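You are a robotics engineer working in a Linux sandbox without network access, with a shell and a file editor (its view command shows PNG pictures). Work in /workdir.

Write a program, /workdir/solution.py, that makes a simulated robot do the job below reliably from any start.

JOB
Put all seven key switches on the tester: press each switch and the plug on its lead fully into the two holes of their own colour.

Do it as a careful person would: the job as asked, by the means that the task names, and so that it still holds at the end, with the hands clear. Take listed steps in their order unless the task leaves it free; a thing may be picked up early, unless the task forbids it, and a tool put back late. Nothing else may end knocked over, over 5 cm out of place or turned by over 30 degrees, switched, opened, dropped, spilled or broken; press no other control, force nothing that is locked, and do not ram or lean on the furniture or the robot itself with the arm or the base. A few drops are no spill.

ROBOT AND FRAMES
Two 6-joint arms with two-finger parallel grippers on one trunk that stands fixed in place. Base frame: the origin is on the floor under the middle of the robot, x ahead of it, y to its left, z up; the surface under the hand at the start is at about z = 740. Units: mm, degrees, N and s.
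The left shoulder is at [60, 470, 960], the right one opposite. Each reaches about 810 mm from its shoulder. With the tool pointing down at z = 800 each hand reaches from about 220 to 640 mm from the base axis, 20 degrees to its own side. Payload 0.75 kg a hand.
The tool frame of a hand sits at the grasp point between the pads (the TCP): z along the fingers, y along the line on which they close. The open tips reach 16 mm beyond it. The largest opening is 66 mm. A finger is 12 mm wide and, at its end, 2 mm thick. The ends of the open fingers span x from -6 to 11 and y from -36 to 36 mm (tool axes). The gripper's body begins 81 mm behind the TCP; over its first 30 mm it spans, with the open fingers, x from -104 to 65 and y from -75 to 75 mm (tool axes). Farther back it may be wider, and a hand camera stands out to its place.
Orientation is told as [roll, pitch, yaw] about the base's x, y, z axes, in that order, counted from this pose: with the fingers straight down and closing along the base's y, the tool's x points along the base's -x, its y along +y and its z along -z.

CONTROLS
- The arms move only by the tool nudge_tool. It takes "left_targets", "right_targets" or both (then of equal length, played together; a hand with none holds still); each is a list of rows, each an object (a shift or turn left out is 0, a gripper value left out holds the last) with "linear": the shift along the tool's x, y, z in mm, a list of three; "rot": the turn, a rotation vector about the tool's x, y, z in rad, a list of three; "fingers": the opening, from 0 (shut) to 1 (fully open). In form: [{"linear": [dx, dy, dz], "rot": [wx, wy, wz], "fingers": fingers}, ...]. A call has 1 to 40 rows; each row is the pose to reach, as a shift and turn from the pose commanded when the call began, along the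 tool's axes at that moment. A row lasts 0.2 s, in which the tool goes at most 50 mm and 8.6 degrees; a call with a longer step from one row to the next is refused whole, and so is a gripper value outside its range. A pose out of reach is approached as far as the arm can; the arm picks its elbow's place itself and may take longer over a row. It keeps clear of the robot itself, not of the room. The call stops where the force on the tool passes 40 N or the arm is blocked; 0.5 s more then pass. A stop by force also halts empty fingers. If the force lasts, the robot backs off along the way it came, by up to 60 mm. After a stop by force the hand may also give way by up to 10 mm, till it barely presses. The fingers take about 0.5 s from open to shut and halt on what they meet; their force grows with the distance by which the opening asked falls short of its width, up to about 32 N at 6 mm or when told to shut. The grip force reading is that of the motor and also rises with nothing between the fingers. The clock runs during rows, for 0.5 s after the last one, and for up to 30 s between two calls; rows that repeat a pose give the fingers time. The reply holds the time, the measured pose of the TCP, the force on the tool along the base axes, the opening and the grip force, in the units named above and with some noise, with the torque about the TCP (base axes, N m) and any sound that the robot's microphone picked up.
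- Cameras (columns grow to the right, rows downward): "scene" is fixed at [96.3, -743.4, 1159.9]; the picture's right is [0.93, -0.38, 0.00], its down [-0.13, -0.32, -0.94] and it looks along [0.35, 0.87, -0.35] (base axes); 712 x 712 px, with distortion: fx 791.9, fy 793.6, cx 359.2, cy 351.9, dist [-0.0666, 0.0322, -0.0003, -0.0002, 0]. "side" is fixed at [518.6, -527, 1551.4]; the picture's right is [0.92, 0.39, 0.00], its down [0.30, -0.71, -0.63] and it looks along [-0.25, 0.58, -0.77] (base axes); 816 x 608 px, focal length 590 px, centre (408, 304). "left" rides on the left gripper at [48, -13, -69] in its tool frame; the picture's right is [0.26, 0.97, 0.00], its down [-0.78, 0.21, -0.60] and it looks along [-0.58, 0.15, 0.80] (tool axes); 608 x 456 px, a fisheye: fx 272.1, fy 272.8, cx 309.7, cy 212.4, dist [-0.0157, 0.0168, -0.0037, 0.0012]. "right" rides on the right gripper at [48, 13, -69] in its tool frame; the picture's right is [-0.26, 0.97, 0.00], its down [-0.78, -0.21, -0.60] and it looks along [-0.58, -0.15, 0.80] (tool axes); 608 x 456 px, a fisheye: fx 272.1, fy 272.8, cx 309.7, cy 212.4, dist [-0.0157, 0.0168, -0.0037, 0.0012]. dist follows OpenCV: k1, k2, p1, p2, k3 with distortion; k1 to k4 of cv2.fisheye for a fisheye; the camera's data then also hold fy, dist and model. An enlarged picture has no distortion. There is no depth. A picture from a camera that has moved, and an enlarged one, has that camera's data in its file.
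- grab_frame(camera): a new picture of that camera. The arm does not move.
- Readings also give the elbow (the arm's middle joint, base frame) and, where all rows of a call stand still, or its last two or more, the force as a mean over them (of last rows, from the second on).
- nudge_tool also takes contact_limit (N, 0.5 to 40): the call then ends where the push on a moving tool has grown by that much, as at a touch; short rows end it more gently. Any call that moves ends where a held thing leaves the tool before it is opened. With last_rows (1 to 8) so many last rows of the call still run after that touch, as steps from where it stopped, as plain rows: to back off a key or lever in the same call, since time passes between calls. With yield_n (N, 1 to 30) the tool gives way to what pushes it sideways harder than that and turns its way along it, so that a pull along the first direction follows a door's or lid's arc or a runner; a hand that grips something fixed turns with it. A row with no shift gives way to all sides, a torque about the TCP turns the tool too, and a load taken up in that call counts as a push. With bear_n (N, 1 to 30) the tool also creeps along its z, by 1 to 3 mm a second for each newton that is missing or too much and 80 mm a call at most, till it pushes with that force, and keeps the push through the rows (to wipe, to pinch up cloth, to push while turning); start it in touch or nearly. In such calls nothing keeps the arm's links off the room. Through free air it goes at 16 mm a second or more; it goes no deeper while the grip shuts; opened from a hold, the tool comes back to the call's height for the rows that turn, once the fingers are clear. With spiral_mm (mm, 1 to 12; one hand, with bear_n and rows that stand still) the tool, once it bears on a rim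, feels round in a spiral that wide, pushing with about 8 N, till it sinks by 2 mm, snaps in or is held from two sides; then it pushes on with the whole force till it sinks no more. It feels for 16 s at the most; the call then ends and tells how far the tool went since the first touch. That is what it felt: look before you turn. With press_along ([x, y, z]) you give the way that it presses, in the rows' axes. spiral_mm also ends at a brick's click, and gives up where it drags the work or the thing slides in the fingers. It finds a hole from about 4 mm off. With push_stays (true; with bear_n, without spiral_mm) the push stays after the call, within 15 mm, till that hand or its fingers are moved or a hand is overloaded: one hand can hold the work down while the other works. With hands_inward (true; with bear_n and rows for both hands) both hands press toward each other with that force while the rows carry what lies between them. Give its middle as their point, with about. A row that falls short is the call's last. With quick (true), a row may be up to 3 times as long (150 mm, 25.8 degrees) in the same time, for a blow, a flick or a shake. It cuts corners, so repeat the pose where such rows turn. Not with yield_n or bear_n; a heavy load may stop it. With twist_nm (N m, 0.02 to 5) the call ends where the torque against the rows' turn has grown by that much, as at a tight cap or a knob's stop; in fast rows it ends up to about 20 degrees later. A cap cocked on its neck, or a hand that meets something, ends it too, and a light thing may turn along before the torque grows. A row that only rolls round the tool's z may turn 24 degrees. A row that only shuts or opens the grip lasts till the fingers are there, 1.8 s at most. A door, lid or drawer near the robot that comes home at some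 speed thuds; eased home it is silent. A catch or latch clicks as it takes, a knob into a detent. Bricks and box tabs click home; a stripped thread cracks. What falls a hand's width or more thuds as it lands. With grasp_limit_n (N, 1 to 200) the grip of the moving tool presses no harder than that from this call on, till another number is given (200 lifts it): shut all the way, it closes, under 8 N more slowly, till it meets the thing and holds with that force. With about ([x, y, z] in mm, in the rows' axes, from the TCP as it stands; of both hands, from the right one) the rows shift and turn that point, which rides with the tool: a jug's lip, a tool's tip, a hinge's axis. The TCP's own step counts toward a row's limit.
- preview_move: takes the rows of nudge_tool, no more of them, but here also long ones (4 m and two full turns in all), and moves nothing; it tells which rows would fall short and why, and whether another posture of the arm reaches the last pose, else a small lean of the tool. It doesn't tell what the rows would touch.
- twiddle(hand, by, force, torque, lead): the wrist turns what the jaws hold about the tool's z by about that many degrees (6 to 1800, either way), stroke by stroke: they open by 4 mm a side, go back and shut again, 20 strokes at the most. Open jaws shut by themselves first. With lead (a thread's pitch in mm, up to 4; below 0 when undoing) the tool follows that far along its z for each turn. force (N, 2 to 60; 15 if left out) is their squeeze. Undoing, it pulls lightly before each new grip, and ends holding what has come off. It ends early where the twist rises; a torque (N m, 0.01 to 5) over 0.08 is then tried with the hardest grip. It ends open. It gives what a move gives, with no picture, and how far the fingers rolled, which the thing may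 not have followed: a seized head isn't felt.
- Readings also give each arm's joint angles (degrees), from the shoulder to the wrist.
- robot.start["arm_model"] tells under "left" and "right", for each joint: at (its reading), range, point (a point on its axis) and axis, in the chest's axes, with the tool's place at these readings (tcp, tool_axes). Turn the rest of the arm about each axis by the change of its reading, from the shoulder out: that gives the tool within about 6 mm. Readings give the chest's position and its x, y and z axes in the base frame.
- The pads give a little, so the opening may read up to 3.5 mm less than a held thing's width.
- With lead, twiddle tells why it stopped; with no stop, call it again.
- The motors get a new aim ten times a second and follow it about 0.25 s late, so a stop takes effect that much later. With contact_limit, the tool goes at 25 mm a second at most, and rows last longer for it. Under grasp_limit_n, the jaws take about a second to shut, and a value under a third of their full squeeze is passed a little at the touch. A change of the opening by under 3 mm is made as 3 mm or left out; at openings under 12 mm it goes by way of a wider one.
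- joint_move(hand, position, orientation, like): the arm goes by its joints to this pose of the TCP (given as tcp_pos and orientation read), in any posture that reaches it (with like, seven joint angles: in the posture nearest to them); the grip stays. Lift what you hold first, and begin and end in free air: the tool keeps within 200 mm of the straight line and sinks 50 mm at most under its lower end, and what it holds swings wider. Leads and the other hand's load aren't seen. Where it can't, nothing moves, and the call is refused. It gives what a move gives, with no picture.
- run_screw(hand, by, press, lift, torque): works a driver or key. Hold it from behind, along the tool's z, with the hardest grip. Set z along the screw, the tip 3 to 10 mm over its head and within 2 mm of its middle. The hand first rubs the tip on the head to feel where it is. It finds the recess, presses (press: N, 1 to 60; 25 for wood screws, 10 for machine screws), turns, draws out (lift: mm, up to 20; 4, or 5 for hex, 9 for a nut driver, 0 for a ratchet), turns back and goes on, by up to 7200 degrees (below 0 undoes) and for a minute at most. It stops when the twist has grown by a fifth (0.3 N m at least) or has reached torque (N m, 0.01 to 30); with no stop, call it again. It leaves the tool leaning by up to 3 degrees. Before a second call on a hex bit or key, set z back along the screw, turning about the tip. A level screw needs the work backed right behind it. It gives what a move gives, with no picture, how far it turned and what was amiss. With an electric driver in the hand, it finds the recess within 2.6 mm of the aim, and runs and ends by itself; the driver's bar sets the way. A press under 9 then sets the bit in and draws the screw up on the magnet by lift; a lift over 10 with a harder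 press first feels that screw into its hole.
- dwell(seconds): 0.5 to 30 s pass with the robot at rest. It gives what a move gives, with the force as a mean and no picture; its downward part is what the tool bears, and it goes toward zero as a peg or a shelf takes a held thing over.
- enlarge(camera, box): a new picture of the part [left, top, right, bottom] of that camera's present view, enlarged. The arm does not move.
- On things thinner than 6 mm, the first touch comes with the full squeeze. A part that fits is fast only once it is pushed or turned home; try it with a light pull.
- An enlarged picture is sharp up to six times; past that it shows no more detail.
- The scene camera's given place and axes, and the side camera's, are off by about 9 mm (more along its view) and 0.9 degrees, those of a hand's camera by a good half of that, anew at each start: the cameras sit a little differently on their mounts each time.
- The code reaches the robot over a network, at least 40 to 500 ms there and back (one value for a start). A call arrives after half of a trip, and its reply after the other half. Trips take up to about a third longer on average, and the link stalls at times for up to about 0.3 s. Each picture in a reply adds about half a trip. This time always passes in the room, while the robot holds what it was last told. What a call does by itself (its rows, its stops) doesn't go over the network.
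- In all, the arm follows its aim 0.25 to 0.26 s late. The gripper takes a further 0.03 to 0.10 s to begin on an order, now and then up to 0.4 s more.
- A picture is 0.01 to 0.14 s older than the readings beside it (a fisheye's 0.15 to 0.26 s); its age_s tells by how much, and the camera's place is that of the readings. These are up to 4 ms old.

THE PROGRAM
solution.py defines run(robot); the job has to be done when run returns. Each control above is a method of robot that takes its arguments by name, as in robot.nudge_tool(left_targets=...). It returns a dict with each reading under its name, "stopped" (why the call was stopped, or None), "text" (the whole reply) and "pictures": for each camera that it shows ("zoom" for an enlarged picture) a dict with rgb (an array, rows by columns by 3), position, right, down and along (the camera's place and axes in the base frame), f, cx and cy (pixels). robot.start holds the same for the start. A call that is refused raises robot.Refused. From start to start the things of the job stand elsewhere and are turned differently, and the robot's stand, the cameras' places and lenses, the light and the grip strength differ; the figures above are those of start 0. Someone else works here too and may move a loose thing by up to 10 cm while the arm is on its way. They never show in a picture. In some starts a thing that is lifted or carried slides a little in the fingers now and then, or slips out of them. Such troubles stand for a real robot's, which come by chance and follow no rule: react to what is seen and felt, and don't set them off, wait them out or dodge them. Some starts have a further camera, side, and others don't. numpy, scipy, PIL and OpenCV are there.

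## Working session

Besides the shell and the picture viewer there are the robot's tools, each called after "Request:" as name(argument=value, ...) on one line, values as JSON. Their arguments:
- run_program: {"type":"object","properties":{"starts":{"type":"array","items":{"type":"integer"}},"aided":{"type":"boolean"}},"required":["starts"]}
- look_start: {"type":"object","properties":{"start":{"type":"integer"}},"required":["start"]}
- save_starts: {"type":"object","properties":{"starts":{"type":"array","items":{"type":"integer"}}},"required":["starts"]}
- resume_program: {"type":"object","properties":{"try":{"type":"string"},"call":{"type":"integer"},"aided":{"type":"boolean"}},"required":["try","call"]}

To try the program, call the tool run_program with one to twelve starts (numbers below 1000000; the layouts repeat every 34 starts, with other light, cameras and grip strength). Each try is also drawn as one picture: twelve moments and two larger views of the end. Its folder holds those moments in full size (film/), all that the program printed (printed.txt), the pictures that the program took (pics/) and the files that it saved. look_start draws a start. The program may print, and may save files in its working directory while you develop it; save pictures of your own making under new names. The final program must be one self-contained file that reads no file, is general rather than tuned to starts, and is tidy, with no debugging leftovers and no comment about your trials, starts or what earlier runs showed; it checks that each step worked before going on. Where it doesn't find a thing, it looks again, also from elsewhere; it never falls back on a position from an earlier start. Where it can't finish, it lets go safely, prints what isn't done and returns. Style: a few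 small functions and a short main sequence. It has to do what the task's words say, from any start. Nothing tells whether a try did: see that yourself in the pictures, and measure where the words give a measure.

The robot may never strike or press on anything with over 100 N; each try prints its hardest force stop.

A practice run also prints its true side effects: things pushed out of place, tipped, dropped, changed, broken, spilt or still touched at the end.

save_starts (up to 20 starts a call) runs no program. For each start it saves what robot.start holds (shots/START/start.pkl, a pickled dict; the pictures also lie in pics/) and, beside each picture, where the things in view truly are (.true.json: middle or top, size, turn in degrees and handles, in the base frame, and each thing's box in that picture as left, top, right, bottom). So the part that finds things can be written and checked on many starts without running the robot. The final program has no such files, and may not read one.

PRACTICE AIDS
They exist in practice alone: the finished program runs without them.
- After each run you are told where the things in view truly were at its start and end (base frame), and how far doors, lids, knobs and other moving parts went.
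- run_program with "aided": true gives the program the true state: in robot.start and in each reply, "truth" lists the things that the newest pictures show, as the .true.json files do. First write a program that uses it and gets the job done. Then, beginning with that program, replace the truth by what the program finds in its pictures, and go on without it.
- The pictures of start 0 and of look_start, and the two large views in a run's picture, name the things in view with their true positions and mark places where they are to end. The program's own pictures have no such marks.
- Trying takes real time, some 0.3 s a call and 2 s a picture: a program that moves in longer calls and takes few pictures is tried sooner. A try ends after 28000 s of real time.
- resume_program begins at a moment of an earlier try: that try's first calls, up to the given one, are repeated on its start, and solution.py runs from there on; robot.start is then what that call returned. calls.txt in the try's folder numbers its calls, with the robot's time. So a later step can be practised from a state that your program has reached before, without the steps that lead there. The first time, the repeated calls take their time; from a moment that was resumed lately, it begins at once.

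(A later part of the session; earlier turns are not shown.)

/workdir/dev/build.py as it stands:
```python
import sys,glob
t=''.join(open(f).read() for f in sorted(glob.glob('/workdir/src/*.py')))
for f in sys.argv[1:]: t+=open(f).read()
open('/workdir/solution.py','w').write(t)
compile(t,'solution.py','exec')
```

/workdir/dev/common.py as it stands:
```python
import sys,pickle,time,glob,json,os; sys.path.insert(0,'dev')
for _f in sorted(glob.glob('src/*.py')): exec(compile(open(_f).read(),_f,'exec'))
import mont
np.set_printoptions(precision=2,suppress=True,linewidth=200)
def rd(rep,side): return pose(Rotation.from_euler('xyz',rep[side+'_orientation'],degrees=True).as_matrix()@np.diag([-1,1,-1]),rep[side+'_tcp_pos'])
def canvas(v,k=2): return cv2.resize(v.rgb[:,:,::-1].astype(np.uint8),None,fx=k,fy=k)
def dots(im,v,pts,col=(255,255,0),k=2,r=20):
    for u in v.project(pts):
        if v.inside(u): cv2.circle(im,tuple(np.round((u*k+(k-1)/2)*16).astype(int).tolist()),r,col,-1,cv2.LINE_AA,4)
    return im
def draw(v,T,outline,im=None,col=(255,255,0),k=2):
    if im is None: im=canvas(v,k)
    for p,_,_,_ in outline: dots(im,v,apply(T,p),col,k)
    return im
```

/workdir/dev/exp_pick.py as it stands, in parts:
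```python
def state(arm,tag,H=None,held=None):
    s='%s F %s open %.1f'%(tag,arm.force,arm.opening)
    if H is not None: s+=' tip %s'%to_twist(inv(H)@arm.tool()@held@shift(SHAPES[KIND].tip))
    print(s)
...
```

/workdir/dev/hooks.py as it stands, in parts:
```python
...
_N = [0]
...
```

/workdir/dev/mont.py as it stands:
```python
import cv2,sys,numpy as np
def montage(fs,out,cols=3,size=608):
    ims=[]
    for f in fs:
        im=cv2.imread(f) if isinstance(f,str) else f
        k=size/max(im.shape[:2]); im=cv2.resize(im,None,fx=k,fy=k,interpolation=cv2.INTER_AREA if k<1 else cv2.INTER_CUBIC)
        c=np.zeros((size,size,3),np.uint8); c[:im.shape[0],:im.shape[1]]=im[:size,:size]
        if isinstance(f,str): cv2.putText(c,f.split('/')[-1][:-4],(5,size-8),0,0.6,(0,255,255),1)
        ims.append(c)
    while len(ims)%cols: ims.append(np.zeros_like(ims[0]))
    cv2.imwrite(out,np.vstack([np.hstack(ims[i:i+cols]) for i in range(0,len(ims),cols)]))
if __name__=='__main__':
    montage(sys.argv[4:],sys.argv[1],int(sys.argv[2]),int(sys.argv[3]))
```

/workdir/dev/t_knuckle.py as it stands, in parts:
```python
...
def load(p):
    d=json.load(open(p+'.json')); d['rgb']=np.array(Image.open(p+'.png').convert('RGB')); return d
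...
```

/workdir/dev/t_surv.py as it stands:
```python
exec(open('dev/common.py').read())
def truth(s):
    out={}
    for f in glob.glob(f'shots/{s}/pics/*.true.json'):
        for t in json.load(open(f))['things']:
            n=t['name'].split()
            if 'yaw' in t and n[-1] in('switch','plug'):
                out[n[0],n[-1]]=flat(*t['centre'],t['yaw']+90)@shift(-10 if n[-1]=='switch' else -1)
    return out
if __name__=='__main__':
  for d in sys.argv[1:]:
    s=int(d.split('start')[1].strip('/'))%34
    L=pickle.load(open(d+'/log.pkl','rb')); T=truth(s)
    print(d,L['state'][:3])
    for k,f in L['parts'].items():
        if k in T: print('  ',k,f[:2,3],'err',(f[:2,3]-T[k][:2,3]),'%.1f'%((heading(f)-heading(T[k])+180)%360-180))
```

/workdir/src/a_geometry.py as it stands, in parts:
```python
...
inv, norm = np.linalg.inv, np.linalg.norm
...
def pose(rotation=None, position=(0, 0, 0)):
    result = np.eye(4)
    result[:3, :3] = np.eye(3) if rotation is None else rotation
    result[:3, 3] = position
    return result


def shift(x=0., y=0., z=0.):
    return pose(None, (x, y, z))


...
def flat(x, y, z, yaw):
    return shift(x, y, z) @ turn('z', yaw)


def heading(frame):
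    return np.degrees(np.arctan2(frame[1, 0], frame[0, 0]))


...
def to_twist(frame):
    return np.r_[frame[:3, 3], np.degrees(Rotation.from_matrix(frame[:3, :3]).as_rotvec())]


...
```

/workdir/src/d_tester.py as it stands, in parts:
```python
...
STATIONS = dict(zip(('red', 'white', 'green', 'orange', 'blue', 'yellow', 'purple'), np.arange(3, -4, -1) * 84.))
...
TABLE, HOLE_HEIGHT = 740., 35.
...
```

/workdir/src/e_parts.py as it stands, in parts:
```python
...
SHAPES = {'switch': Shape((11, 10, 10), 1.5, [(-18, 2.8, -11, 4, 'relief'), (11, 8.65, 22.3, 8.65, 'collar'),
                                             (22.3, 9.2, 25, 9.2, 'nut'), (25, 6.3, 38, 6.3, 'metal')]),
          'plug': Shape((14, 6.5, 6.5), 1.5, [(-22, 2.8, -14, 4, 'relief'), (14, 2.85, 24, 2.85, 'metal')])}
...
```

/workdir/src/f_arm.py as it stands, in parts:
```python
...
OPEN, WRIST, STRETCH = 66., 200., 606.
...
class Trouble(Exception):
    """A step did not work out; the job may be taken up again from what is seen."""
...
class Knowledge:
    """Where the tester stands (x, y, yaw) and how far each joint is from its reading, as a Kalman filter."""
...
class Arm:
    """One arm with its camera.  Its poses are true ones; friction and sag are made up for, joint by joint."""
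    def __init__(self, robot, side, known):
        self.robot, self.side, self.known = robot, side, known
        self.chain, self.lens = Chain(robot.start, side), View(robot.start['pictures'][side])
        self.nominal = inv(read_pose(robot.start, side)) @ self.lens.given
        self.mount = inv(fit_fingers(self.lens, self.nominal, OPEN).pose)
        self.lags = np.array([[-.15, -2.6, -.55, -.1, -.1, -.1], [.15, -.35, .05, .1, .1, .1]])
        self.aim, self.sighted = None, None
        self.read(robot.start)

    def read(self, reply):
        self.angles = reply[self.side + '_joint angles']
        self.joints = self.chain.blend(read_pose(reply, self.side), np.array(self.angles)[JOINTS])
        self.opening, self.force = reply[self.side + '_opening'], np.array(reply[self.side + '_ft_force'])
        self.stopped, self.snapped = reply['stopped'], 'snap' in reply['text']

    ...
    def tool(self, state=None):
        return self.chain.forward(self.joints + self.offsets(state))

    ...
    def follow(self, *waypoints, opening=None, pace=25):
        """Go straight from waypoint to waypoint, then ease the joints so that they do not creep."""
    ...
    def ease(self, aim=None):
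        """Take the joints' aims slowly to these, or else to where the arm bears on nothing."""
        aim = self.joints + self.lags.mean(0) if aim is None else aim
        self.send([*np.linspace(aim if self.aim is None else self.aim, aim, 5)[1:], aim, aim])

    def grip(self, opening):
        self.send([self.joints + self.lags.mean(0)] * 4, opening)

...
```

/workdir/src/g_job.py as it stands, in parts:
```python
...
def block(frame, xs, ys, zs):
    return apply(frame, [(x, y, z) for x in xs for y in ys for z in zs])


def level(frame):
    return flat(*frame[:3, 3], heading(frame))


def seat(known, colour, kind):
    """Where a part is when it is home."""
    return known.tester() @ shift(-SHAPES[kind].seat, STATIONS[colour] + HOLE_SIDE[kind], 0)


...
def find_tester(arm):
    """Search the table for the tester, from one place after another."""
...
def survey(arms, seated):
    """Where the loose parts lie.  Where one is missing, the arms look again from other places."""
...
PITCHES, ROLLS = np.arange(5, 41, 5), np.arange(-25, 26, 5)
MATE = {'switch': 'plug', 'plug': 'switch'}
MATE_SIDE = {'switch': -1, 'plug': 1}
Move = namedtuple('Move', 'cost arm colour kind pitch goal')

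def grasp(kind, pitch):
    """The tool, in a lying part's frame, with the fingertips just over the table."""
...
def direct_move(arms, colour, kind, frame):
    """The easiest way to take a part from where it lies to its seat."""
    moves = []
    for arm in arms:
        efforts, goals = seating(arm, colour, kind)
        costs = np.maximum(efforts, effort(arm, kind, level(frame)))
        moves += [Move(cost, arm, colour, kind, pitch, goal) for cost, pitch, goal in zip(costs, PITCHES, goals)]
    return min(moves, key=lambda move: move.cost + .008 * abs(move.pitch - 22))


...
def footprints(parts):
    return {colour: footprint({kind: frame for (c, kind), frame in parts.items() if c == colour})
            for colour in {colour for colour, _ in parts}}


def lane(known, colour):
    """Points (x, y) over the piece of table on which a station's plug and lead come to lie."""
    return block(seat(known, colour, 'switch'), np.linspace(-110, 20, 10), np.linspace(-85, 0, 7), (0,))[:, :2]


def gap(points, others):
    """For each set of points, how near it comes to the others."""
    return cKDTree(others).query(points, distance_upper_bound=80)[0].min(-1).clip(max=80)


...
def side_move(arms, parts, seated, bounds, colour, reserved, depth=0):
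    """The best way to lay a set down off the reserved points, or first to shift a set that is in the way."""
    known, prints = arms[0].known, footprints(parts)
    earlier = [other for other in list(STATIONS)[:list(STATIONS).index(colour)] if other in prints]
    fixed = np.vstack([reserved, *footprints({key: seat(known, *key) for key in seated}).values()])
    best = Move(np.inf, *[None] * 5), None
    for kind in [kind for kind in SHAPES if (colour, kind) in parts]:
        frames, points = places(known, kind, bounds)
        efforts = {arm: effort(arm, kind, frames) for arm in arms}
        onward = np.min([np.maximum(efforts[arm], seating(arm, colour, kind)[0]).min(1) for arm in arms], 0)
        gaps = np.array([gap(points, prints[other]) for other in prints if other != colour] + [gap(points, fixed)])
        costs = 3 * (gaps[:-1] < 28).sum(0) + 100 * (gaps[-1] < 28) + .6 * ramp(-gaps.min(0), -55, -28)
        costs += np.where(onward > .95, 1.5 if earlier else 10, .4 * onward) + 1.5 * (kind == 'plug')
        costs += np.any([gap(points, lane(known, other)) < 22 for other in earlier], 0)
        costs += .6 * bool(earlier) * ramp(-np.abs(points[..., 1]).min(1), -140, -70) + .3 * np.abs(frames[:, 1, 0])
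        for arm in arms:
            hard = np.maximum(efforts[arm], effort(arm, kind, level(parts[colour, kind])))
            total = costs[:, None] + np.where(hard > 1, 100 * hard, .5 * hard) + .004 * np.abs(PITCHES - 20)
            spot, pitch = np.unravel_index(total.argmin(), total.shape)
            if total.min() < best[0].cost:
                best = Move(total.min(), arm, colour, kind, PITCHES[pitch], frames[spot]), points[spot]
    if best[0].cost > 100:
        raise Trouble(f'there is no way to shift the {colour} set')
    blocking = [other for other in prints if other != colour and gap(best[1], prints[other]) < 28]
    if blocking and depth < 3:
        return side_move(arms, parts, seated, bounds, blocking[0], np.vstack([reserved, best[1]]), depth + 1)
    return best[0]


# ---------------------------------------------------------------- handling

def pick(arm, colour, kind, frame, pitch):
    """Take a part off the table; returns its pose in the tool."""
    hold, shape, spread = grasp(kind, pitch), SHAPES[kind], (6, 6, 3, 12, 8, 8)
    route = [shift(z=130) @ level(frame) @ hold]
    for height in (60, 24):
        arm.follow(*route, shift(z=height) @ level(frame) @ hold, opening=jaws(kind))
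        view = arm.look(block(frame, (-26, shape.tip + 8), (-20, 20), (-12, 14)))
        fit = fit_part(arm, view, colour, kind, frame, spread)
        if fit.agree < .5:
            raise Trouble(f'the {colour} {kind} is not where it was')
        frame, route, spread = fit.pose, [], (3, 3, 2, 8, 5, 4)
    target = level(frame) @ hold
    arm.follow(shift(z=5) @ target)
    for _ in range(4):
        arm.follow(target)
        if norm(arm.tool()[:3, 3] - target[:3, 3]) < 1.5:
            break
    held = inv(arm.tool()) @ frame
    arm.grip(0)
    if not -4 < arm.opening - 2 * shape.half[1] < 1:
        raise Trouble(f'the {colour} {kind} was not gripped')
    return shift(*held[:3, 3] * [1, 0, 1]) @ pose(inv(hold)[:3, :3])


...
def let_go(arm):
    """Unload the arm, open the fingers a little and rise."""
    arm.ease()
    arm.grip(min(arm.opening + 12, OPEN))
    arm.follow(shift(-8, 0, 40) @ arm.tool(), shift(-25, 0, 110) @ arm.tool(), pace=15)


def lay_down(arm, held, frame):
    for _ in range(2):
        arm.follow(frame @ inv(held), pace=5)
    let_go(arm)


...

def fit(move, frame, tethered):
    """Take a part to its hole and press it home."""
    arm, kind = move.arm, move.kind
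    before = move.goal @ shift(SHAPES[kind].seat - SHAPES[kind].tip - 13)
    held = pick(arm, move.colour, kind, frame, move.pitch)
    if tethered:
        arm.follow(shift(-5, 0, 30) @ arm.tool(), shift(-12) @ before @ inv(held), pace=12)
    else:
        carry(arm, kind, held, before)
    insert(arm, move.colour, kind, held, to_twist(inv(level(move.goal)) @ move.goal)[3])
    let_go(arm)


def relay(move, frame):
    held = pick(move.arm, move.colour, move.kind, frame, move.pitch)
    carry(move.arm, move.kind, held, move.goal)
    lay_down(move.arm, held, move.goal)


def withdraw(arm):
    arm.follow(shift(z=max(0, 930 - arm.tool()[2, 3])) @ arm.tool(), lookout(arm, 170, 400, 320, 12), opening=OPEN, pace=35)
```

```bash
cd /workdir && python3 - <<'EOF'
import re
p='src/g_job.py'; t=open(p).read()
t=t.replace('''def fit(move, frame, tethered):
    """Take a part to its hole and press it home."""''','''def install(move, frame, tethered):
    """Take a part to its hole and press it home."""''')
t=t.replace('''Move = namedtuple('Move', 'cost arm colour kind pitch goal')''','''Move = namedtuple('Move', 'cost arm colour kind pitch goal home')''')
t=t.replace('''moves += [Move(cost, arm, colour, kind, pitch, goal) for cost, pitch, goal in zip(costs, PITCHES, goals)]''',
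'''moves += [Move(cost, arm, colour, kind, pitch, goal, True) for cost, pitch, goal in zip(costs, PITCHES, goals)]''')
t=t.replace("best = Move(np.inf, *[None] * 5), None","best = Move(np.inf, *[None] * 6), None")
t=t.replace("PITCHES[pitch], frames[spot]), points[spot]","PITCHES[pitch], frames[spot], False), points[spot]")
t=t.replace('''# ---------------------------------------------------------------- handling
''','''def table_bounds(known, parts):
    """Corners (x, y) of a piece of the table that is sure to be there, judged by what stands on it."""
    points = np.vstack([*footprints(parts).values(), block(known.tester(), (0,), (-310, 310), (0,))[:, :2]])
    return np.array([points.min(0) - (5, 110), points.max(0) + 110])


def next_move(arms, parts, seated, bounds):
    """The stations are filled from left to right, since a plug comes to lie to the right of its switch."""
    colour = next(colour for colour in STATIONS if any(colour == key[0] for key in parts))
    for kind in SHAPES:
        if (colour, MATE[kind]) in seated:
            return direct_move(arms, colour, kind, parts[colour, kind])
    reserved, prints = lane(arms[0].known, colour), footprints(parts)
    for other in prints:
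        if other != colour and gap(reserved, prints[other]) < 22:
            return side_move(arms, parts, seated, bounds, other, reserved)
    if (colour, 'switch') in parts:
        move = direct_move(arms, colour, 'switch', parts[colour, 'switch'])
        if move.cost < 1:
            return move
    return side_move(arms, parts, seated, bounds, colour, np.zeros((1, 2)))


# ---------------------------------------------------------------- handling
''')
t=t.replace('''    held = inv(arm.tool()) @ frame
    arm.grip(0)
    if not -4 < arm.opening - 2 * shape.half[1] < 1:
        raise Trouble(f'the {colour} {kind} was not gripped')
    return shift(*held[:3, 3] * [1, 0, 1]) @ pose(inv(hold)[:3, :3])
''','''    held = shift(*(inv(arm.tool()) @ frame)[:3, 3] * [1, 0, 1]) @ pose(inv(hold)[:3, :3])
    arm.grip(0)
    if not -4 < arm.opening - 2 * shape.half[1] < 1:
        let_go(arm)
        raise Trouble(f'the {colour} {kind} was not gripped')
    arm.load = kind, held
    return held
''')
t=t.replace('''    arm.grip(min(arm.opening + 12, OPEN))
''','''    arm.grip(min(arm.opening + 12, OPEN))
    arm.load = None
''')
t+='''

def clear_hand(arm):
    """Set down whatever the hand still holds, away from the tester, and withdraw."""
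    if arm.load and arm.opening > 6:
        kind, held = arm.load
        tester = arm.known.tester()
        away = shift(*tester[:3, 0] * min(0, -25 - (inv(tester) @ arm.tool() @ held)[0, 3] - SHAPES[kind].tip))
        arm.ease()
        arm.follow(away @ arm.tool(), pace=5)
        frame = arm.tool() @ held
        lay_down(arm, held, flat(*frame[:2, 3], TABLE + SHAPES[kind].half[2] + 1, heading(frame)))
    arm.load = None
    withdraw(arm)


# ---------------------------------------------------------------- the job

def run(robot):
    known, seated, bounds = Knowledge(), set(), None
    arms = [Arm(robot, side, known) for side in ('left', 'right')]
    for arm in arms:
        withdraw(arm)
    for arm in arms:
        find_tester(arm)
        withdraw(arm)
    for _ in range(60):
        try:
            parts = survey(arms, seated)
            if not parts:
                break
            bounds = table_bounds(known, parts) if bounds is None else bounds
            move = next_move(arms, parts, seated, bounds)
            if move.home:
                install(move, parts[move.colour, move.kind], (move.colour, MATE[move.kind]) in seated)
                seated.add((move.colour, move.kind))
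            else:
                relay(move, parts[move.colour, move.kind])
        except (Trouble, robot.Refused) as trouble:
            print(trouble)
        for arm in arms:
            clear_hand(arm)
    print('not done:', sorted({(colour, kind) for colour in STATIONS for kind in SHAPES} - seated))
'''
open(p,'w').write(t)
p='src/f_arm.py'; t=open(p).read()
t=t.replace("self.aim, self.sighted = None, None","self.aim, self.sighted, self.load = None, None, None")
open(p,'w').write(t)
EOF
cat > dev/t_plan.py <<'EOF'
exec(open('dev/common.py').read())
exec(open('dev/t_surv.py').read().split("if __name__")[0].split('\n',1)[1])
class R: pass
def mkarms(s):
    r=R(); r.start=pickle.load(open(f'shots/{s}/start.pkl','rb')); known=Knowledge()
    return [Arm(r,side,known) for side in('left','right')]
def simulate(arms,parts,verbose=True):
    known=arms[0].known; parts=dict(parts); seated=set(); bounds=table_bounds(known,parts); n=0; worst=0; out=[]
    for _ in range(50):
        if not parts: break
        t=time.time()
        try: m=next_move(arms,parts,seated,bounds)
        except Trouble as e: out.append('TROUBLE '+str(e)); break
        f=parts[m.colour,m.kind]
        if verbose: print('%5s %6s %6s p%d cost %.2f'%(m.arm.side,m.colour,m.kind,m.pitch,m.cost),'from',f[:2,3].round(),round(heading(f)),'HOME' if m.home else 'to',m.goal[:2,3].round(),round(heading(m.goal)),'%.1fs'%(time.time()-t))
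        if m.home:
            worst=max(worst,m.cost)
            seated.add((m.colour,m.kind)); del parts[m.colour,m.kind]
            if m.kind=='switch': parts[m.colour,'plug']=seat(known,m.colour,'switch')@shift(25)@flat(-50,-69,-28.5,-22)
        else:
            n+=1; out.append(m.colour[0]+m.kind[0]+m.arm.side[0])
            parts[m.colour,m.kind]=m.goal; k=MATE[m.kind]
            g=m.goal@shift(0,52*MATE_SIDE[m.kind]); g[2,3]=TABLE+SHAPES[k].half[2]; parts[m.colour,k]=g
    return n,round(worst,2),len(seated),out
if __name__=='__main__':
  for d in sys.argv[1:]:
    s=int(d.split('start')[1].strip('/'))%34
    L=pickle.load(open(d+'/log.pkl','rb')); arms=mkarms(s); arms[0].known.state=L['state']
    print(d,L['state'][:3],table_bounds(arms[0].known,L['parts']).ravel()); print(simulate(arms,L['parts'],len(sys.argv)<4))
EOF
python3 dev/t_plan.py runs/021_start0 runs/021_start1
```

```text
runs/021_start0 [524.33  78.86   3.93] [ 247.94 -407.08  655.57  547.19]
 left orange switch p5 cost 0.14 from [358. 297.] 28 to [528. 533.] 0 0.2s
 left    red switch p40 cost 0.36 from [411. -20.] -9 HOME [481. 349.] 4 0.0s
 left    red   plug p5 cost 0.00 from [461. 278.] -18 HOME [494. 309.] 4 0.0s
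 left purple switch p5 cost 1.92 from [342. 178.] 8 to [348. 533.] 0 0.2s
 left  white switch p5 cost 0.31 from [384. 427.] 15 HOME [487. 265.] 4 0.0s
 left  white   plug p10 cost 0.00 from [466. 194.] -18 HOME [500. 226.] 4 0.0s
 left yellow switch p35 cost 0.86 from [422. 108.] 16 to [328. 413.] 40 0.2s
 left  green switch p40 cost 0.81 from [ 378. -122.] -29 HOME [492. 181.] 4 0.0s
 left  green   plug p20 cost 0.03 from [472. 110.] -18 HOME [506. 142.] 4 0.0s
 left orange switch p10 cost 0.06 from [528. 533.] 0 HOME [498.  97.] 4 0.0s
 left orange   plug p35 cost 0.24 from [478.  27.] -18 HOME [512.  58.] 4 0.0s
right   blue switch p35 cost 0.51 from [ 392. -246.] 1 HOME [504.  13.] 4 0.0s
right   blue   plug p35 cost 0.61 from [484. -57.] -18 HOME [517. -26.] 4 0.0s
 left yellow switch p35 cost 0.92 from [328. 413.] 40 HOME [510. -71.] 4 0.0s
right yellow   plug p35 cost 0.04 from [ 489. -141.] -18 HOME [ 523. -110.] 4 0.0s
 left purple switch p5 cost 0.73 from [348. 533.] 0 to [328.  53.] 40 0.1s
right purple switch p25 cost 0.24 from [328.  53.] 40 HOME [ 515. -154.] 4 0.0s
right purple   plug p20 cost 0.00 from [ 495. -225.] -18 HOME [ 529. -193.] 4 0.0s
(4, np.float64(0.92), 14, ['osl', 'psl', 'ysl', 'psl'])
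runs/021_start1 [507.11 -46.9    5.37] [ 240.38 -491.5   646.15  463.36]
 left orange switch p5 cost 0.33 from [344. 211.] 14 to [500. 448.] 0 0.2s
 left purple switch p10 cost 2.14 from [354. 107.] -16 to [520. 368.] 0 0.2s
right    red switch p40 cost 0.71 from [ 412. -113.] -6 to [360. 148.] 40 0.2s
 left    red switch p10 cost 0.03 from [360. 148.] 40 HOME [457. 222.] 5 0.0s
 left    red   plug p15 cost 0.02 from [438. 151.] -17 HOME [471. 183.] 5 0.0s
 left  white switch p5 cost 0.31 from [355. 347.] 10 HOME [465. 138.] 5 0.0s
 left  white   plug p25 cost 0.06 from [446.  67.] -17 HOME [479.  99.] 5 0.0s
right yellow switch p20 cost 0.24 from [343.  -4.] -17 to [ 580. -432.] 0 0.2s
right  green switch p35 cost 0.49 from [ 358. -214.] -16 HOME [472.  54.] 5 0.0s
 left  green   plug p40 cost 0.35 from [454. -17.] -17 HOME [487.  16.] 5 0.0s
 left orange switch p15 cost 0.68 from [500. 448.] 0 HOME [480. -29.] 5 0.0s
right orange   plug p40 cost 0.07 from [ 462. -100.] -17 HOME [495. -68.] 5 0.0s
right   blue switch p5 cost 0.15 from [ 393. -324.] 10 HOME [ 488. -113.] 5 0.0s
right   blue   plug p20 cost 0.00 from [ 470. -184.] -17 HOME [ 503. -152.] 5 0.0s
right yellow switch p15 cost 0.00 from [ 580. -432.] 0 HOME [ 496. -197.] 5 0.0s
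right yellow   plug p15 cost 0.00 from [ 478. -268.] -17 HOME [ 511. -235.] 5 0.0s
 left purple switch p20 cost 0.86 from [520. 368.] 0 to [340. -72.] -40 0.1s
right purple switch p20 cost 0.23 from [340. -72.] -40 HOME [ 504. -280.] 5 0.0s
right purple   plug p10 cost 0.00 from [ 486. -351.] -17 HOME [ 519. -319.] 5 0.0s
(5, np.float64(0.68), 14, ['osl', 'psl', 'rsr', 'ysr', 'psl'])
```

```bash
cd /workdir && cat > dev/log.py <<'EOF'

# ================= logging hooks
import sys as _sys, builtins as _bi
VERBOSE = False
_LOG = open('log.txt', 'w')
_ROBOT = [None]; _ARMS = []
def L(*a):
    _bi.print(*a, file=_LOG); _LOG.flush()
def print(*a):
    _bi.print(*a); L('PRINT', *a)
_CALLS = [0]
class _Wrap:
    def __init__(s, r): s._r = r
    def __getattr__(s, n):
        v = getattr(s._r, n)
        if n in ('start', 'Refused'): return v
        def call(*a, **k):
            _CALLS[0] += 1
            rep = v(*a, **k)
            _NOW[0] = rep.get('time_s', _NOW[0])
            txt = rep.get('text', '')
            for line in txt.split('\n'):
                if 'heard' in line or (rep.get('stopped') and 'stopped' in line.lower()): L('      ~', _CALLS[0], line[:200])
            return rep
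        return call
_NOW = [0.]
def _P(f): return '(%.0f %.0f %.0f | %.0f)' % (*f[:3, 3], heading(f))
def _wrap(name, before=None, after=None):
    f = globals()[name]
    def g(*a, **k):
        if before: before(*a, **k)
        r = f(*a, **k)
        if after: after(r, *a, **k)
        return r
    globals()[name] = g
def _T(): return '[c%d t%.0f f%d]' % (_CALLS[0], _NOW[0], _N[0])
def _mv(m, arms, parts, seated, bounds):
    L(_T(), 'MOVE', m.arm.side, m.colour, m.kind, 'p%d cost %.2f' % (m.pitch, m.cost), _P(parts[m.colour, m.kind]), 'HOME' if m.home else 'to', _P(m.goal), 'roll %.0f' % to_twist(inv(level(m.goal)) @ m.goal)[3])
    _pk.dump(dict(parts=parts, seated=seated, state=arms[0].known.state, bounds=bounds), open('plan_%03d.pkl' % _CALLS[0], 'wb'))
_wrap('next_move', after=_mv)
_wrap('survey', after=lambda r, arms, seated, *a: L(_T(), 'survey', len(r), 'missing', sorted({(c, k) for c in STATIONS for k in SHAPES} - set(r) - set(seated)), 'tester', arms[0].known.state[:3]))
_wrap('fit_part', after=lambda r, arm, view, colour, kind, prior, spread: L('    fit_part f%d' % view.n, 'agree %.2f' % r.agree, to_twist(inv(prior) @ r.pose)))
_wrap('pick', after=lambda r, arm, colour, kind, frame, pitch: L(_T(), '  picked; opening', arm.opening, 'off', to_twist(grasp(kind, pitch) @ r), 'force', arm.force))
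_wrap('carry', after=lambda r, arm, *a: L(_T(), '  carried; opening', arm.opening))
_wrap('insert', after=lambda r, arm, *a: L(_T(), '  inserted; snapped', arm.snapped))
_wrap('let_go', after=lambda r, arm: L(_T(), '  let go'))
for _n in ('follow', 'press'):
    def _mk(n):
        f = getattr(Arm, n)
        def g(self, *a, **k):
            loc = _sys._getframe(1).f_locals
            try: return f(self, *a, **k)
            finally:
                if 'tip' in loc and callable(loc['tip']):
                    L('      c%d' % _CALLS[0], n, 'tip', loc['tip'](), 'bias', loc.get('bias'), 'F', self.force, 'op', self.opening)
        setattr(Arm, n, g)
    _mk(_n)
_run = run
def run(robot):
    _ROBOT[0] = _Wrap(robot)
    try: _run(_ROBOT[0])
    except Exception:
        import traceback; L(traceback.format_exc()); raise
    L(_T(), 'END')
EOF
python3 dev/build.py dev/hooks.py dev/log.py
```

```text
(no output)
```

Request:
run_program(starts=[0])

```text
start 0: the program ran to its end; ended at 2085 s after 1000 calls; force stops 0; side effects: none; picture: runs/022_start0/film.png
truly, at the start (base frame, mm): red switch lead middle [353.0, -39.0, 744.0]; red key switch middle [421.0, -19.0, 750.0], turned -96.0 degrees; red test plug middle [418.0, -71.0, 746.0], turned -96.0 degrees; white switch lead middle [335.0, 385.0, 744.0]; white key switch middle [391.0, 430.0, 750.0], turned -74.0 degrees; white test plug middle [408.0, 380.0, 746.0], turned -74.0 degrees; green switch lead middle [315.0, -120.0, 744.0]; green key switch middle [386.0, -125.0, 750.0], turned -117.0 degrees; green test plug middle [364.0, -173.0, 746.0], turned -117.0 degrees; orange switch lead middle [326.0, 244.0, 744.0]; orange key switch middle [368.0, 302.0, 750.0],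 turned -58.0 degrees; orange test plug middle [397.0, 259.0, 746.0], turned -58.0 degrees; blue switch lead middle [339.0, -277.0, 744.0]; blue key switch middle [403.0, -245.0, 750.0], turned -86.0 degrees; blue test plug middle [409.0, -297.0, 746.0], turned -86.0 degrees; yellow switch lead middle [377.0, 64.0, 744.0]
truly, at the end (base frame, mm): red switch lead middle [427.0, 325.0, 766.0]; red key switch middle [490.0, 351.0, 777.0], turned -86.0 degrees; red test plug middle [495.0, 311.0, 777.0], turned -86.0 degrees; white switch lead middle [433.0, 241.0, 766.0]; white key switch middle [496.0, 267.0, 777.0], turned -86.0 degrees; white test plug middle [501.0, 227.0, 777.0], turned -86.0 degrees; green switch lead middle [438.0, 157.0, 768.0]; green key switch middle [502.0, 183.0, 777.0], turned -86.0 degrees; green test plug middle [507.0, 143.0, 777.0], turned -85.0 degrees; orange switch lead middle [446.0, 71.0, 765.0]; orange key switch middle [508.0, 99.0, 777.0], turned -86.0 degrees; orange test plug middle [513.0, 59.0, 777.0], turned -85.0 degrees; blue switch lead middle [451.0, -7.0, 766.0]; blue key switch middle [514.0, 16.0, 777.0], turned -87.0 degrees; blue test plug middle [519.0, -24.0, 777.0], turned -86.0 degrees; yellow switch lead middle [457.0, -95.0, 766.0]
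the tester is not where it was
the orange switch is not where it was
the orange switch is not where it was
the orange switch is not where it was
the orange switch is not where it was
the orange switch is not where it was
the orange switch is not where it was
the orange switch is not where it was
the orange switch is not where it was
the orange switch is not where it was
the orange switch is not where it was
not done: []
```

View /workdir/runs/022_start0/film.png

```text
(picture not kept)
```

```bash
cd /workdir; grep -v "^      c\|fit_part\|let go\|carried" runs/022_start0/log.txt | cut -c1-170
```

```text
[c18 t39 f8] survey 14 missing [] tester [524.14  78.92   3.93]
[c18 t39 f8] MOVE left orange switch p5 cost 0.13 (359 297 750 | 30) to (528 532 750 | 0) roll 0
[c25 t52 f10]   picked; opening 18.8 off [0.4  0.   0.22 0.   0.   0.  ] force [ 1.1  0.7 -0.1]
[c59 t129 f22] survey 14 missing [] tester [526.25  79.93   3.77]
[c59 t129 f22] MOVE left red switch p40 cost 0.39 (412 -20 750 | -7) HOME (483 350 775 | 4) roll 20
[c66 t143 f24]   picked; opening 18.8 off [ 0.29  0.    0.55  0.   -0.    0.  ] force [-0.5  1.3  1.8]
PRINT the tester is not where it was
[c104 t228 f37] survey 14 missing [] tester [526.36  79.73   3.81]
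[c104 t228 f37] MOVE left red switch p5 cost 0.00 (449 342 750 | 7) HOME (483 349 775 | 4) roll 0
[c111 t240 f39]   picked; opening 18.8 off [ 0.22  0.   -0.01  0.    0.    0.  ] force [-4.7  0.6  0.1]
      ~ 124 heard: snap
[c124 t271 f41]   inserted; snapped True
[c137 t298 f45] survey 13 missing [] tester [525.23  79.46   4.16]
[c137 t298 f45] MOVE left red plug p10 cost 0.03 (473 289 747 | -9) HOME (494 310 775 | 4) roll 0
[c144 t310 f47]   picked; opening 11.8 off [ 0.21  0.   -0.25  0.    0.    0.  ] force [-2.5  1.3  1.1]
      ~ 155 heard: snap
[c155 t331 f49]   inserted; snapped True
[c184 t387 f61] survey 12 missing [] tester [525.97  79.78   3.91]
[c184 t387 f61] MOVE left purple switch p20 cost 1.46 (345 177 750 | 8) to (348 -8 750 | -40) roll 0
[c191 t400 f63]   picked; opening 18.8 off [-0.09  0.   -0.44  0.    0.    0.  ] force [-0.7  2.   0.1]
[c225 t477 f75] survey 11 missing [('orange', 'plug')] tester [526.44  79.46   3.79]
[c225 t477 f75] MOVE left white switch p5 cost 0.30 (385 426 750 | 15) HOME (489 265 775 | 4) roll 0
[c232 t489 f77]   picked; opening 18.8 off [0.23 0.   0.41 0.   0.   0.  ] force [-0.4  0.8  0.2]
      ~ 247 heard: snap
[c247 t526 f79]   inserted; snapped True
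[c276 t583 f91] survey 11 missing [] tester [526.1   79.92   3.85]
[c276 t583 f91] MOVE left white plug p15 cost 0.00 (485 210 747 | -4) HOME (502 227 775 | 4) roll 0
[c283 t596 f93]   picked; opening 12.0 off [-0.08  0.   -0.4   0.   -0.    0.  ] force [-1.8  0.5  1.6]
      ~ 294 heard: snap
[c294 t616 f95]   inserted; snapped True
[c323 t674 f107] survey 10 missing [] tester [525.96  79.9    3.85]
[c323 t674 f107] MOVE left yellow switch p40 cost 0.63 (424 105 750 | 13) to (328 432 750 | 40) roll 0
[c330 t687 f109]   picked; opening 18.8 off [-0.15  0.    0.    0.   -0.    0.  ] force [ 0.6 -0.5  0.3]
[c364 t765 f121] survey 9 missing [('orange', 'plug')] tester [526.37  79.78   3.77]
[c364 t765 f121] MOVE left green switch p40 cost 0.84 (378 -123 750 | -28) HOME (495 182 775 | 4) roll 5
[c371 t779 f123]   picked; opening 18.8 off [-0.08  0.   -0.23  0.   -0.    0.  ] force [ 2.  -5.4  2.3]
      ~ 383 heard: snap
[c383 t811 f125]   inserted; snapped True
[c412 t868 f137] survey 8 missing [('orange', 'plug')] tester [525.75  80.36   3.89]
[c412 t868 f137] MOVE left green plug p20 cost 0.03 (484 125 746 | -5) HOME (507 143 775 | 4) roll -5
[c419 t882 f139]   picked; opening 12.0 off [-0.16  0.   -0.09  0.    0.    0.  ] force [-1.4  0.7  0.6]
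      ~ 430 heard: snap
[c430 t902 f141]   inserted; snapped True
[c459 t960 f153] survey 8 missing [] tester [525.96  80.29   3.86]
[c459 t960 f153] MOVE left orange switch p10 cost 0.07 (522 489 750 | -3) HOME (500 99 775 | 4) roll -25
PRINT the orange switch is not where it was
[c487 t1016 f166] survey 7 missing [('orange', 'plug')] tester [526.3   80.04   3.84]
[c487 t1016 f166] MOVE left orange switch p10 cost 0.07 (524 490 750 | 1) HOME (500 98 775 | 4) roll -25
PRINT the orange switch is not where it was
[c515 t1072 f179] survey 8 missing [] tester [526.4   80.03   3.81]
[c515 t1072 f179] MOVE left orange switch p10 cost 0.07 (525 490 750 | 2) HOME (500 98 775 | 4) roll -25
PRINT the orange switch is not where it was
[c543 t1128 f192] survey 8 missing [] tester [526.23  79.83   3.82]
[c543 t1128 f192] MOVE left orange switch p10 cost 0.07 (525 489 750 | -1) HOME (500 98 775 | 4) roll -25
PRINT the orange switch is not where it was
[c571 t1184 f205] survey 8 missing [] tester [526.25  79.93   3.81]
[c571 t1184 f205] MOVE left orange switch p10 cost 0.07 (525 489 750 | -3) HOME (500 98 775 | 4) roll -25
PRINT the orange switch is not where it was
[c599 t1241 f218] survey 8 missing [] tester [526.69  79.93   3.77]
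[c599 t1241 f218] MOVE left orange switch p10 cost 0.08 (525 489 750 | 3) HOME (500 98 775 | 4) roll -25
PRINT the orange switch is not where it was
[c627 t1296 f231] survey 7 missing [('orange', 'plug')] tester [526.24  80.11   3.83]
[c627 t1296 f231] MOVE left orange switch p10 cost 0.07 (525 489 750 | -0) HOME (500 98 775 | 4) roll -25
PRINT the orange switch is not where it was
[c655 t1353 f244] survey 8 missing [] tester [525.96  79.83   3.82]
[c655 t1353 f244] MOVE left orange switch p10 cost 0.07 (525 490 750 | 3) HOME (500 98 775 | 4) roll -25
PRINT the orange switch is not where it was
[c683 t1409 f257] survey 8 missing [] tester [526.3   79.96   3.81]
[c683 t1409 f257] MOVE left orange switch p10 cost 0.07 (525 489 750 | -0) HOME (500 98 775 | 4) roll -25
PRINT the orange switch is not where it was
[c711 t1465 f270] survey 8 missing [] tester [526.14  79.83   3.84]
[c711 t1465 f270] MOVE left orange switch p10 cost 0.07 (525 489 750 | -1) HOME (500 98 775 | 4) roll -25
PRINT the orange switch is not where it was
[c723 t1492 f275] survey 8 missing [] tester [526.12  79.44   3.89]
[c723 t1492 f275] MOVE left orange switch p10 cost 0.08 (533 535 750 | -6) HOME (500 98 775 | 4) roll -25
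[c732 t1508 f277]   picked; opening 18.8 off [-0.14  0.    0.87  0.    0.    0.  ] force [-2.7 -1.1  0. ]
      ~ 750 heard: snap
[c750 t1555 f279]   inserted; snapped True
[c763 t1582 f283] survey 7 missing [] tester [524.52  79.61   4.34]
[c763 t1582 f283] MOVE left orange plug p40 cost 0.55 (494 31 747 | 4) HOME (512 59 775 | 4) roll -10
[c770 t1596 f285]   picked; opening 12.0 off [-0.16  0.    0.37  0.   -0.    0.  ] force [-2.6  4.   2.6]
      ~ 780 heard: snap
[c780 t1614 f287]   inserted; snapped True
[c793 t1642 f291] survey 6 missing [] tester [524.    80.38   4.31]
[c793 t1642 f291] MOVE right blue switch p20 cost 0.64 (393 -246 750 | 7) HOME (504 15 775 | 4) roll 25
[c800 t1654 f293]   picked; opening 18.8 off [-0.02  0.    0.44  0.    0.    0.  ] force [-1.6 -1.7 -0.5]
      ~ 818 heard: snap
[c818 t1701 f295]   inserted; snapped True
[c831 t1728 f299] survey 5 missing [] tester [525.1   80.05   4.1 ]
[c831 t1728 f299] MOVE right blue plug p40 cost 0.68 (494 -42 746 | -14) HOME (519 -25 775 | 4) roll 10
[c838 t1742 f301]   picked; opening 12.0 off [ 1.05  0.    0.49  0.   -0.    0.  ] force [ 1.  -1.3  0.4]
      ~ 849 heard: snap
[c849 t1763 f303]   inserted; snapped True
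[c862 t1791 f307] survey 4 missing [] tester [525.51  79.48   3.99]
[c862 t1791 f307] MOVE left yellow switch p35 cost 0.92 (329 425 750 | 33) HOME (511 -70 775 | 4) roll -25
[c871 t1806 f309]   picked; opening 18.8 off [-0.49  0.    0.26  0.    0.    0.  ] force [-2.3  1.  -0.2]
      ~ 893 heard: snap
[c893 t1865 f312]   inserted; snapped True
[c906 t1893 f316] survey 3 missing [] tester [525.08  80.32   4.  ]
[c906 t1893 f316] MOVE right yellow plug p25 cost 0.18 (513 -111 746 | 22) HOME (524 -108 775 | 4) roll 10
[c913 t1906 f318]   picked; opening 11.8 off [-0.93  0.    0.19  0.   -0.    0.  ] force [-1.4 -1.4  1.4]
      ~ 923 heard: snap
[c923 t1925 f320]   inserted; snapped True
[c936 t1952 f324] survey 2 missing [] tester [525.72  79.84   3.96]
[c936 t1952 f324] MOVE right purple switch p5 cost 0.63 (347 -7 750 | -45) HOME (517 -153 775 | 4) roll 25
[c943 t1966 f326]   picked; opening 18.8 off [-1.32  0.    0.62  0.    0.    0.  ] force [-0.6 -0.1  0.5]
      ~ 956 heard: snap
[c956 t1999 f328]   inserted; snapped True
[c969 t2025 f332] survey 1 missing [] tester [526.15  80.16   3.91]
[c969 t2025 f332] MOVE right purple plug p20 cost 0.08 (515 -197 747 | 7) HOME (531 -192 775 | 4) roll 0
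[c976 t2038 f334]   picked; opening 11.8 off [-0.5   0.   -0.08  0.    0.    0.  ] force [-2.4 -1.   0. ]
      ~ 987 heard: snap
[c987 t2058 f336]   inserted; snapped True
[c1000 t2084 f340] survey 0 missing [] tester [526.39  79.8    3.8 ]
PRINT not done: []
[c1000 t2084 f340] END
```

```bash
cd /workdir/runs/022_start0 && python3 ../../dev/mont.py ../../tmp/a.png 3 500 fit_025.jpg fit_143.jpg fit_147.jpg fit_151.jpg fit_154.jpg fit_276.jpg; sed -n 1,60p log.txt | cut -c1-170
```

```text
[c18 t39 f8] survey 14 missing [] tester [524.14  78.92   3.93]
[c18 t39 f8] MOVE left orange switch p5 cost 0.13 (359 297 750 | 30) to (528 532 750 | 0) roll 0
    fit_part f9 agree 0.81 [-1.61  2.82 -0.91  0.4  -0.59  2.59]
    fit_part f10 agree 0.83 [0.16 0.15 0.31 0.14 0.11 0.07]
[c25 t52 f10]   picked; opening 18.8 off [0.4  0.   0.22 0.   0.   0.  ] force [ 1.1  0.7 -0.1]
[c28 t68 f10]   carried; opening 18.8
[c33 t78 f10]   let go
[c59 t129 f22] survey 14 missing [] tester [526.25  79.93   3.77]
[c59 t129 f22] MOVE left red switch p40 cost 0.39 (412 -20 750 | -7) HOME (483 350 775 | 4) roll 20
    fit_part f23 agree 0.93 [ 0.19  5.78 -5.3   0.64 -0.58  1.23]
    fit_part f24 agree 0.96 [-0.16  0.04 -0.01 -0.06  0.18  0.06]
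[c66 t143 f24]   picked; opening 18.8 off [ 0.29  0.    0.55  0.   -0.    0.  ] force [-0.5  1.3  1.8]
[c69 t160 f24]   carried; opening 18.8
      c70 follow tip [-13.55   0.16  -0.54] bias [0. 0.] F [-1.3  1.8 -0.1] op 18.8
    fit_part f25 agree 0.83 [-0.73  0.09  0.02  0.6  -0.51 -0.22]
PRINT the tester is not where it was
[c78 t178 f25]   let go
[c104 t228 f37] survey 14 missing [] tester [526.36  79.73   3.81]
[c104 t228 f37] MOVE left red switch p5 cost 0.00 (449 342 750 | 7) HOME (483 349 775 | 4) roll 0
    fit_part f38 agree 0.79 [-2.04  0.63 -1.29 -0.   -0.66 -9.63]
    fit_part f39 agree 0.86 [-0.17  0.14  0.68  0.07 -0.49  0.13]
[c111 t240 f39]   picked; opening 18.8 off [ 0.22  0.   -0.01  0.    0.    0.  ] force [-4.7  0.6  0.1]
[c114 t254 f39]   carried; opening 18.8
      c115 follow tip [-14.05   0.32  -0.62] bias [0. 0.] F [-2.7  1.1  0.7] op 18.8
    fit_part f40 agree 0.82 [-0.01  0.09 -0.68 -0.13 -3.31  0.35]
      c117 follow tip [-4.39 -0.76  0.28] bias [0. 0.] F [-3.1  0.6 -0.2] op 18.8
    fit_part f41 agree 0.83 [ 0.03  0.    0.01 -0.02 -0.03 -0.05]
      c119 follow tip [ 2.24  0.16 -0.37] bias [0. 0.] F [0.7 0.6 0.5] op 18.8
      c120 follow tip [ 3.16  0.27 -0.56] bias [-0.06  0.13] F [-4.4  1.7  0.3] op 18.8
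      c121 follow tip [ 4.69  0.09 -0.68] bias [-0.06  0.13] F [-3.1  0.6  2.7] op 18.8
      c122 press tip [ 6.57  0.21 -0.55] bias [-0.06  0.13] F [-11.    0.5  -3. ] op 18.8
      c123 press tip [ 8.6   0.19 -0.53] bias [-0.06  0.13] F [-18.3   1.6   0.8] op 18.8
      ~ 124 heard: snap
      c124 press tip [13.31  0.11 -0.53] bias [-0.06  0.13] F [-15.2  -0.5  -2.1] op 18.8
[c124 t271 f41]   inserted; snapped True
[c127 t278 f41]   let go
[c137 t298 f45] survey 13 missing [] tester [525.23  79.46   4.16]
[c137 t298 f45] MOVE left red plug p10 cost 0.03 (473 289 747 | -9) HOME (494 310 775 | 4) roll 0
    fit_part f46 agree 0.75 [-3.08  1.18 -0.69 -0.23  3.7   5.72]
    fit_part f47 agree 0.78 [ 0.07  0.29 -0.8  -0.09 -4.01 -0.  ]
[c144 t310 f47]   picked; opening 11.8 off [ 0.21  0.   -0.25  0.    0.    0.  ] force [-2.5  1.3  1.1]
      c146 follow tip [-12.72   0.27  -0.09] bias [0. 0.] F [-2.9  1.1 -0.2] op 11.8
    fit_part f48 agree 0.85 [ 0.19  0.    0.42 -0.14 -1.07 -0.33]
      c148 follow tip [-5.77  1.1  -0.82] bias [0. 0.] F [-2.   1.3 -0.3] op 11.8
    fit_part f49 agree 0.88 [-0.17 -0.05  0.24  0.   -0.18 -0.08]
      c150 follow tip [ 0.65 -0.67  0.73] bias [0. 0.] F [-1.6  1.2  0.3] op 11.8
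      c151 follow tip [ 1.73 -0.63  0.64] bias [ 0.24 -0.26] F [-6.8  2.5 -0.9] op 11.8
      c152 follow tip [ 3.21 -0.68 -0.09] bias [ 0.24 -0.26] F [-9.5  1.8  6.7] op 11.8
      c153 press tip [ 4.65 -0.71  0.36] bias [ 0.24 -0.26] F [-12.3   0.3   4.5] op 11.8
      c154 press tip [ 7.9  -0.75  0.27] bias [ 0.24 -0.26] F [-14.   -0.4   5.1] op 11.8
      ~ 155 heard: snap
      c155 press tip [10.45 -0.55  0.2 ] bias [ 0.24 -0.26] F [-22.6  -0.3   3.4] op 11.8
[c155 t331 f49]   inserted; snapped True
[c158 t337 f49]   let go
[c184 t387 f61] survey 12 missing [] tester [525.97  79.78   3.91]
[c184 t387 f61] MOVE left purple switch p20 cost 1.46 (345 177 750 | 8) to (348 -8 750 | -40) roll 0
    fit_part f62 agree 0.87 [-0.62  3.9  -3.47  0.83  0.9  -0.06]
    fit_part f63 agree 0.93 [-0.2  -0.07  0.42 -0.28 -1.58 -0.14]
[c191 t400 f63]   picked; opening 18.8 off [-0.09  0.   -0.44  0.    0.    0.  ] force [-0.7  2.   0.1]
[c194 t415 f63]   carried; opening 18.8
```

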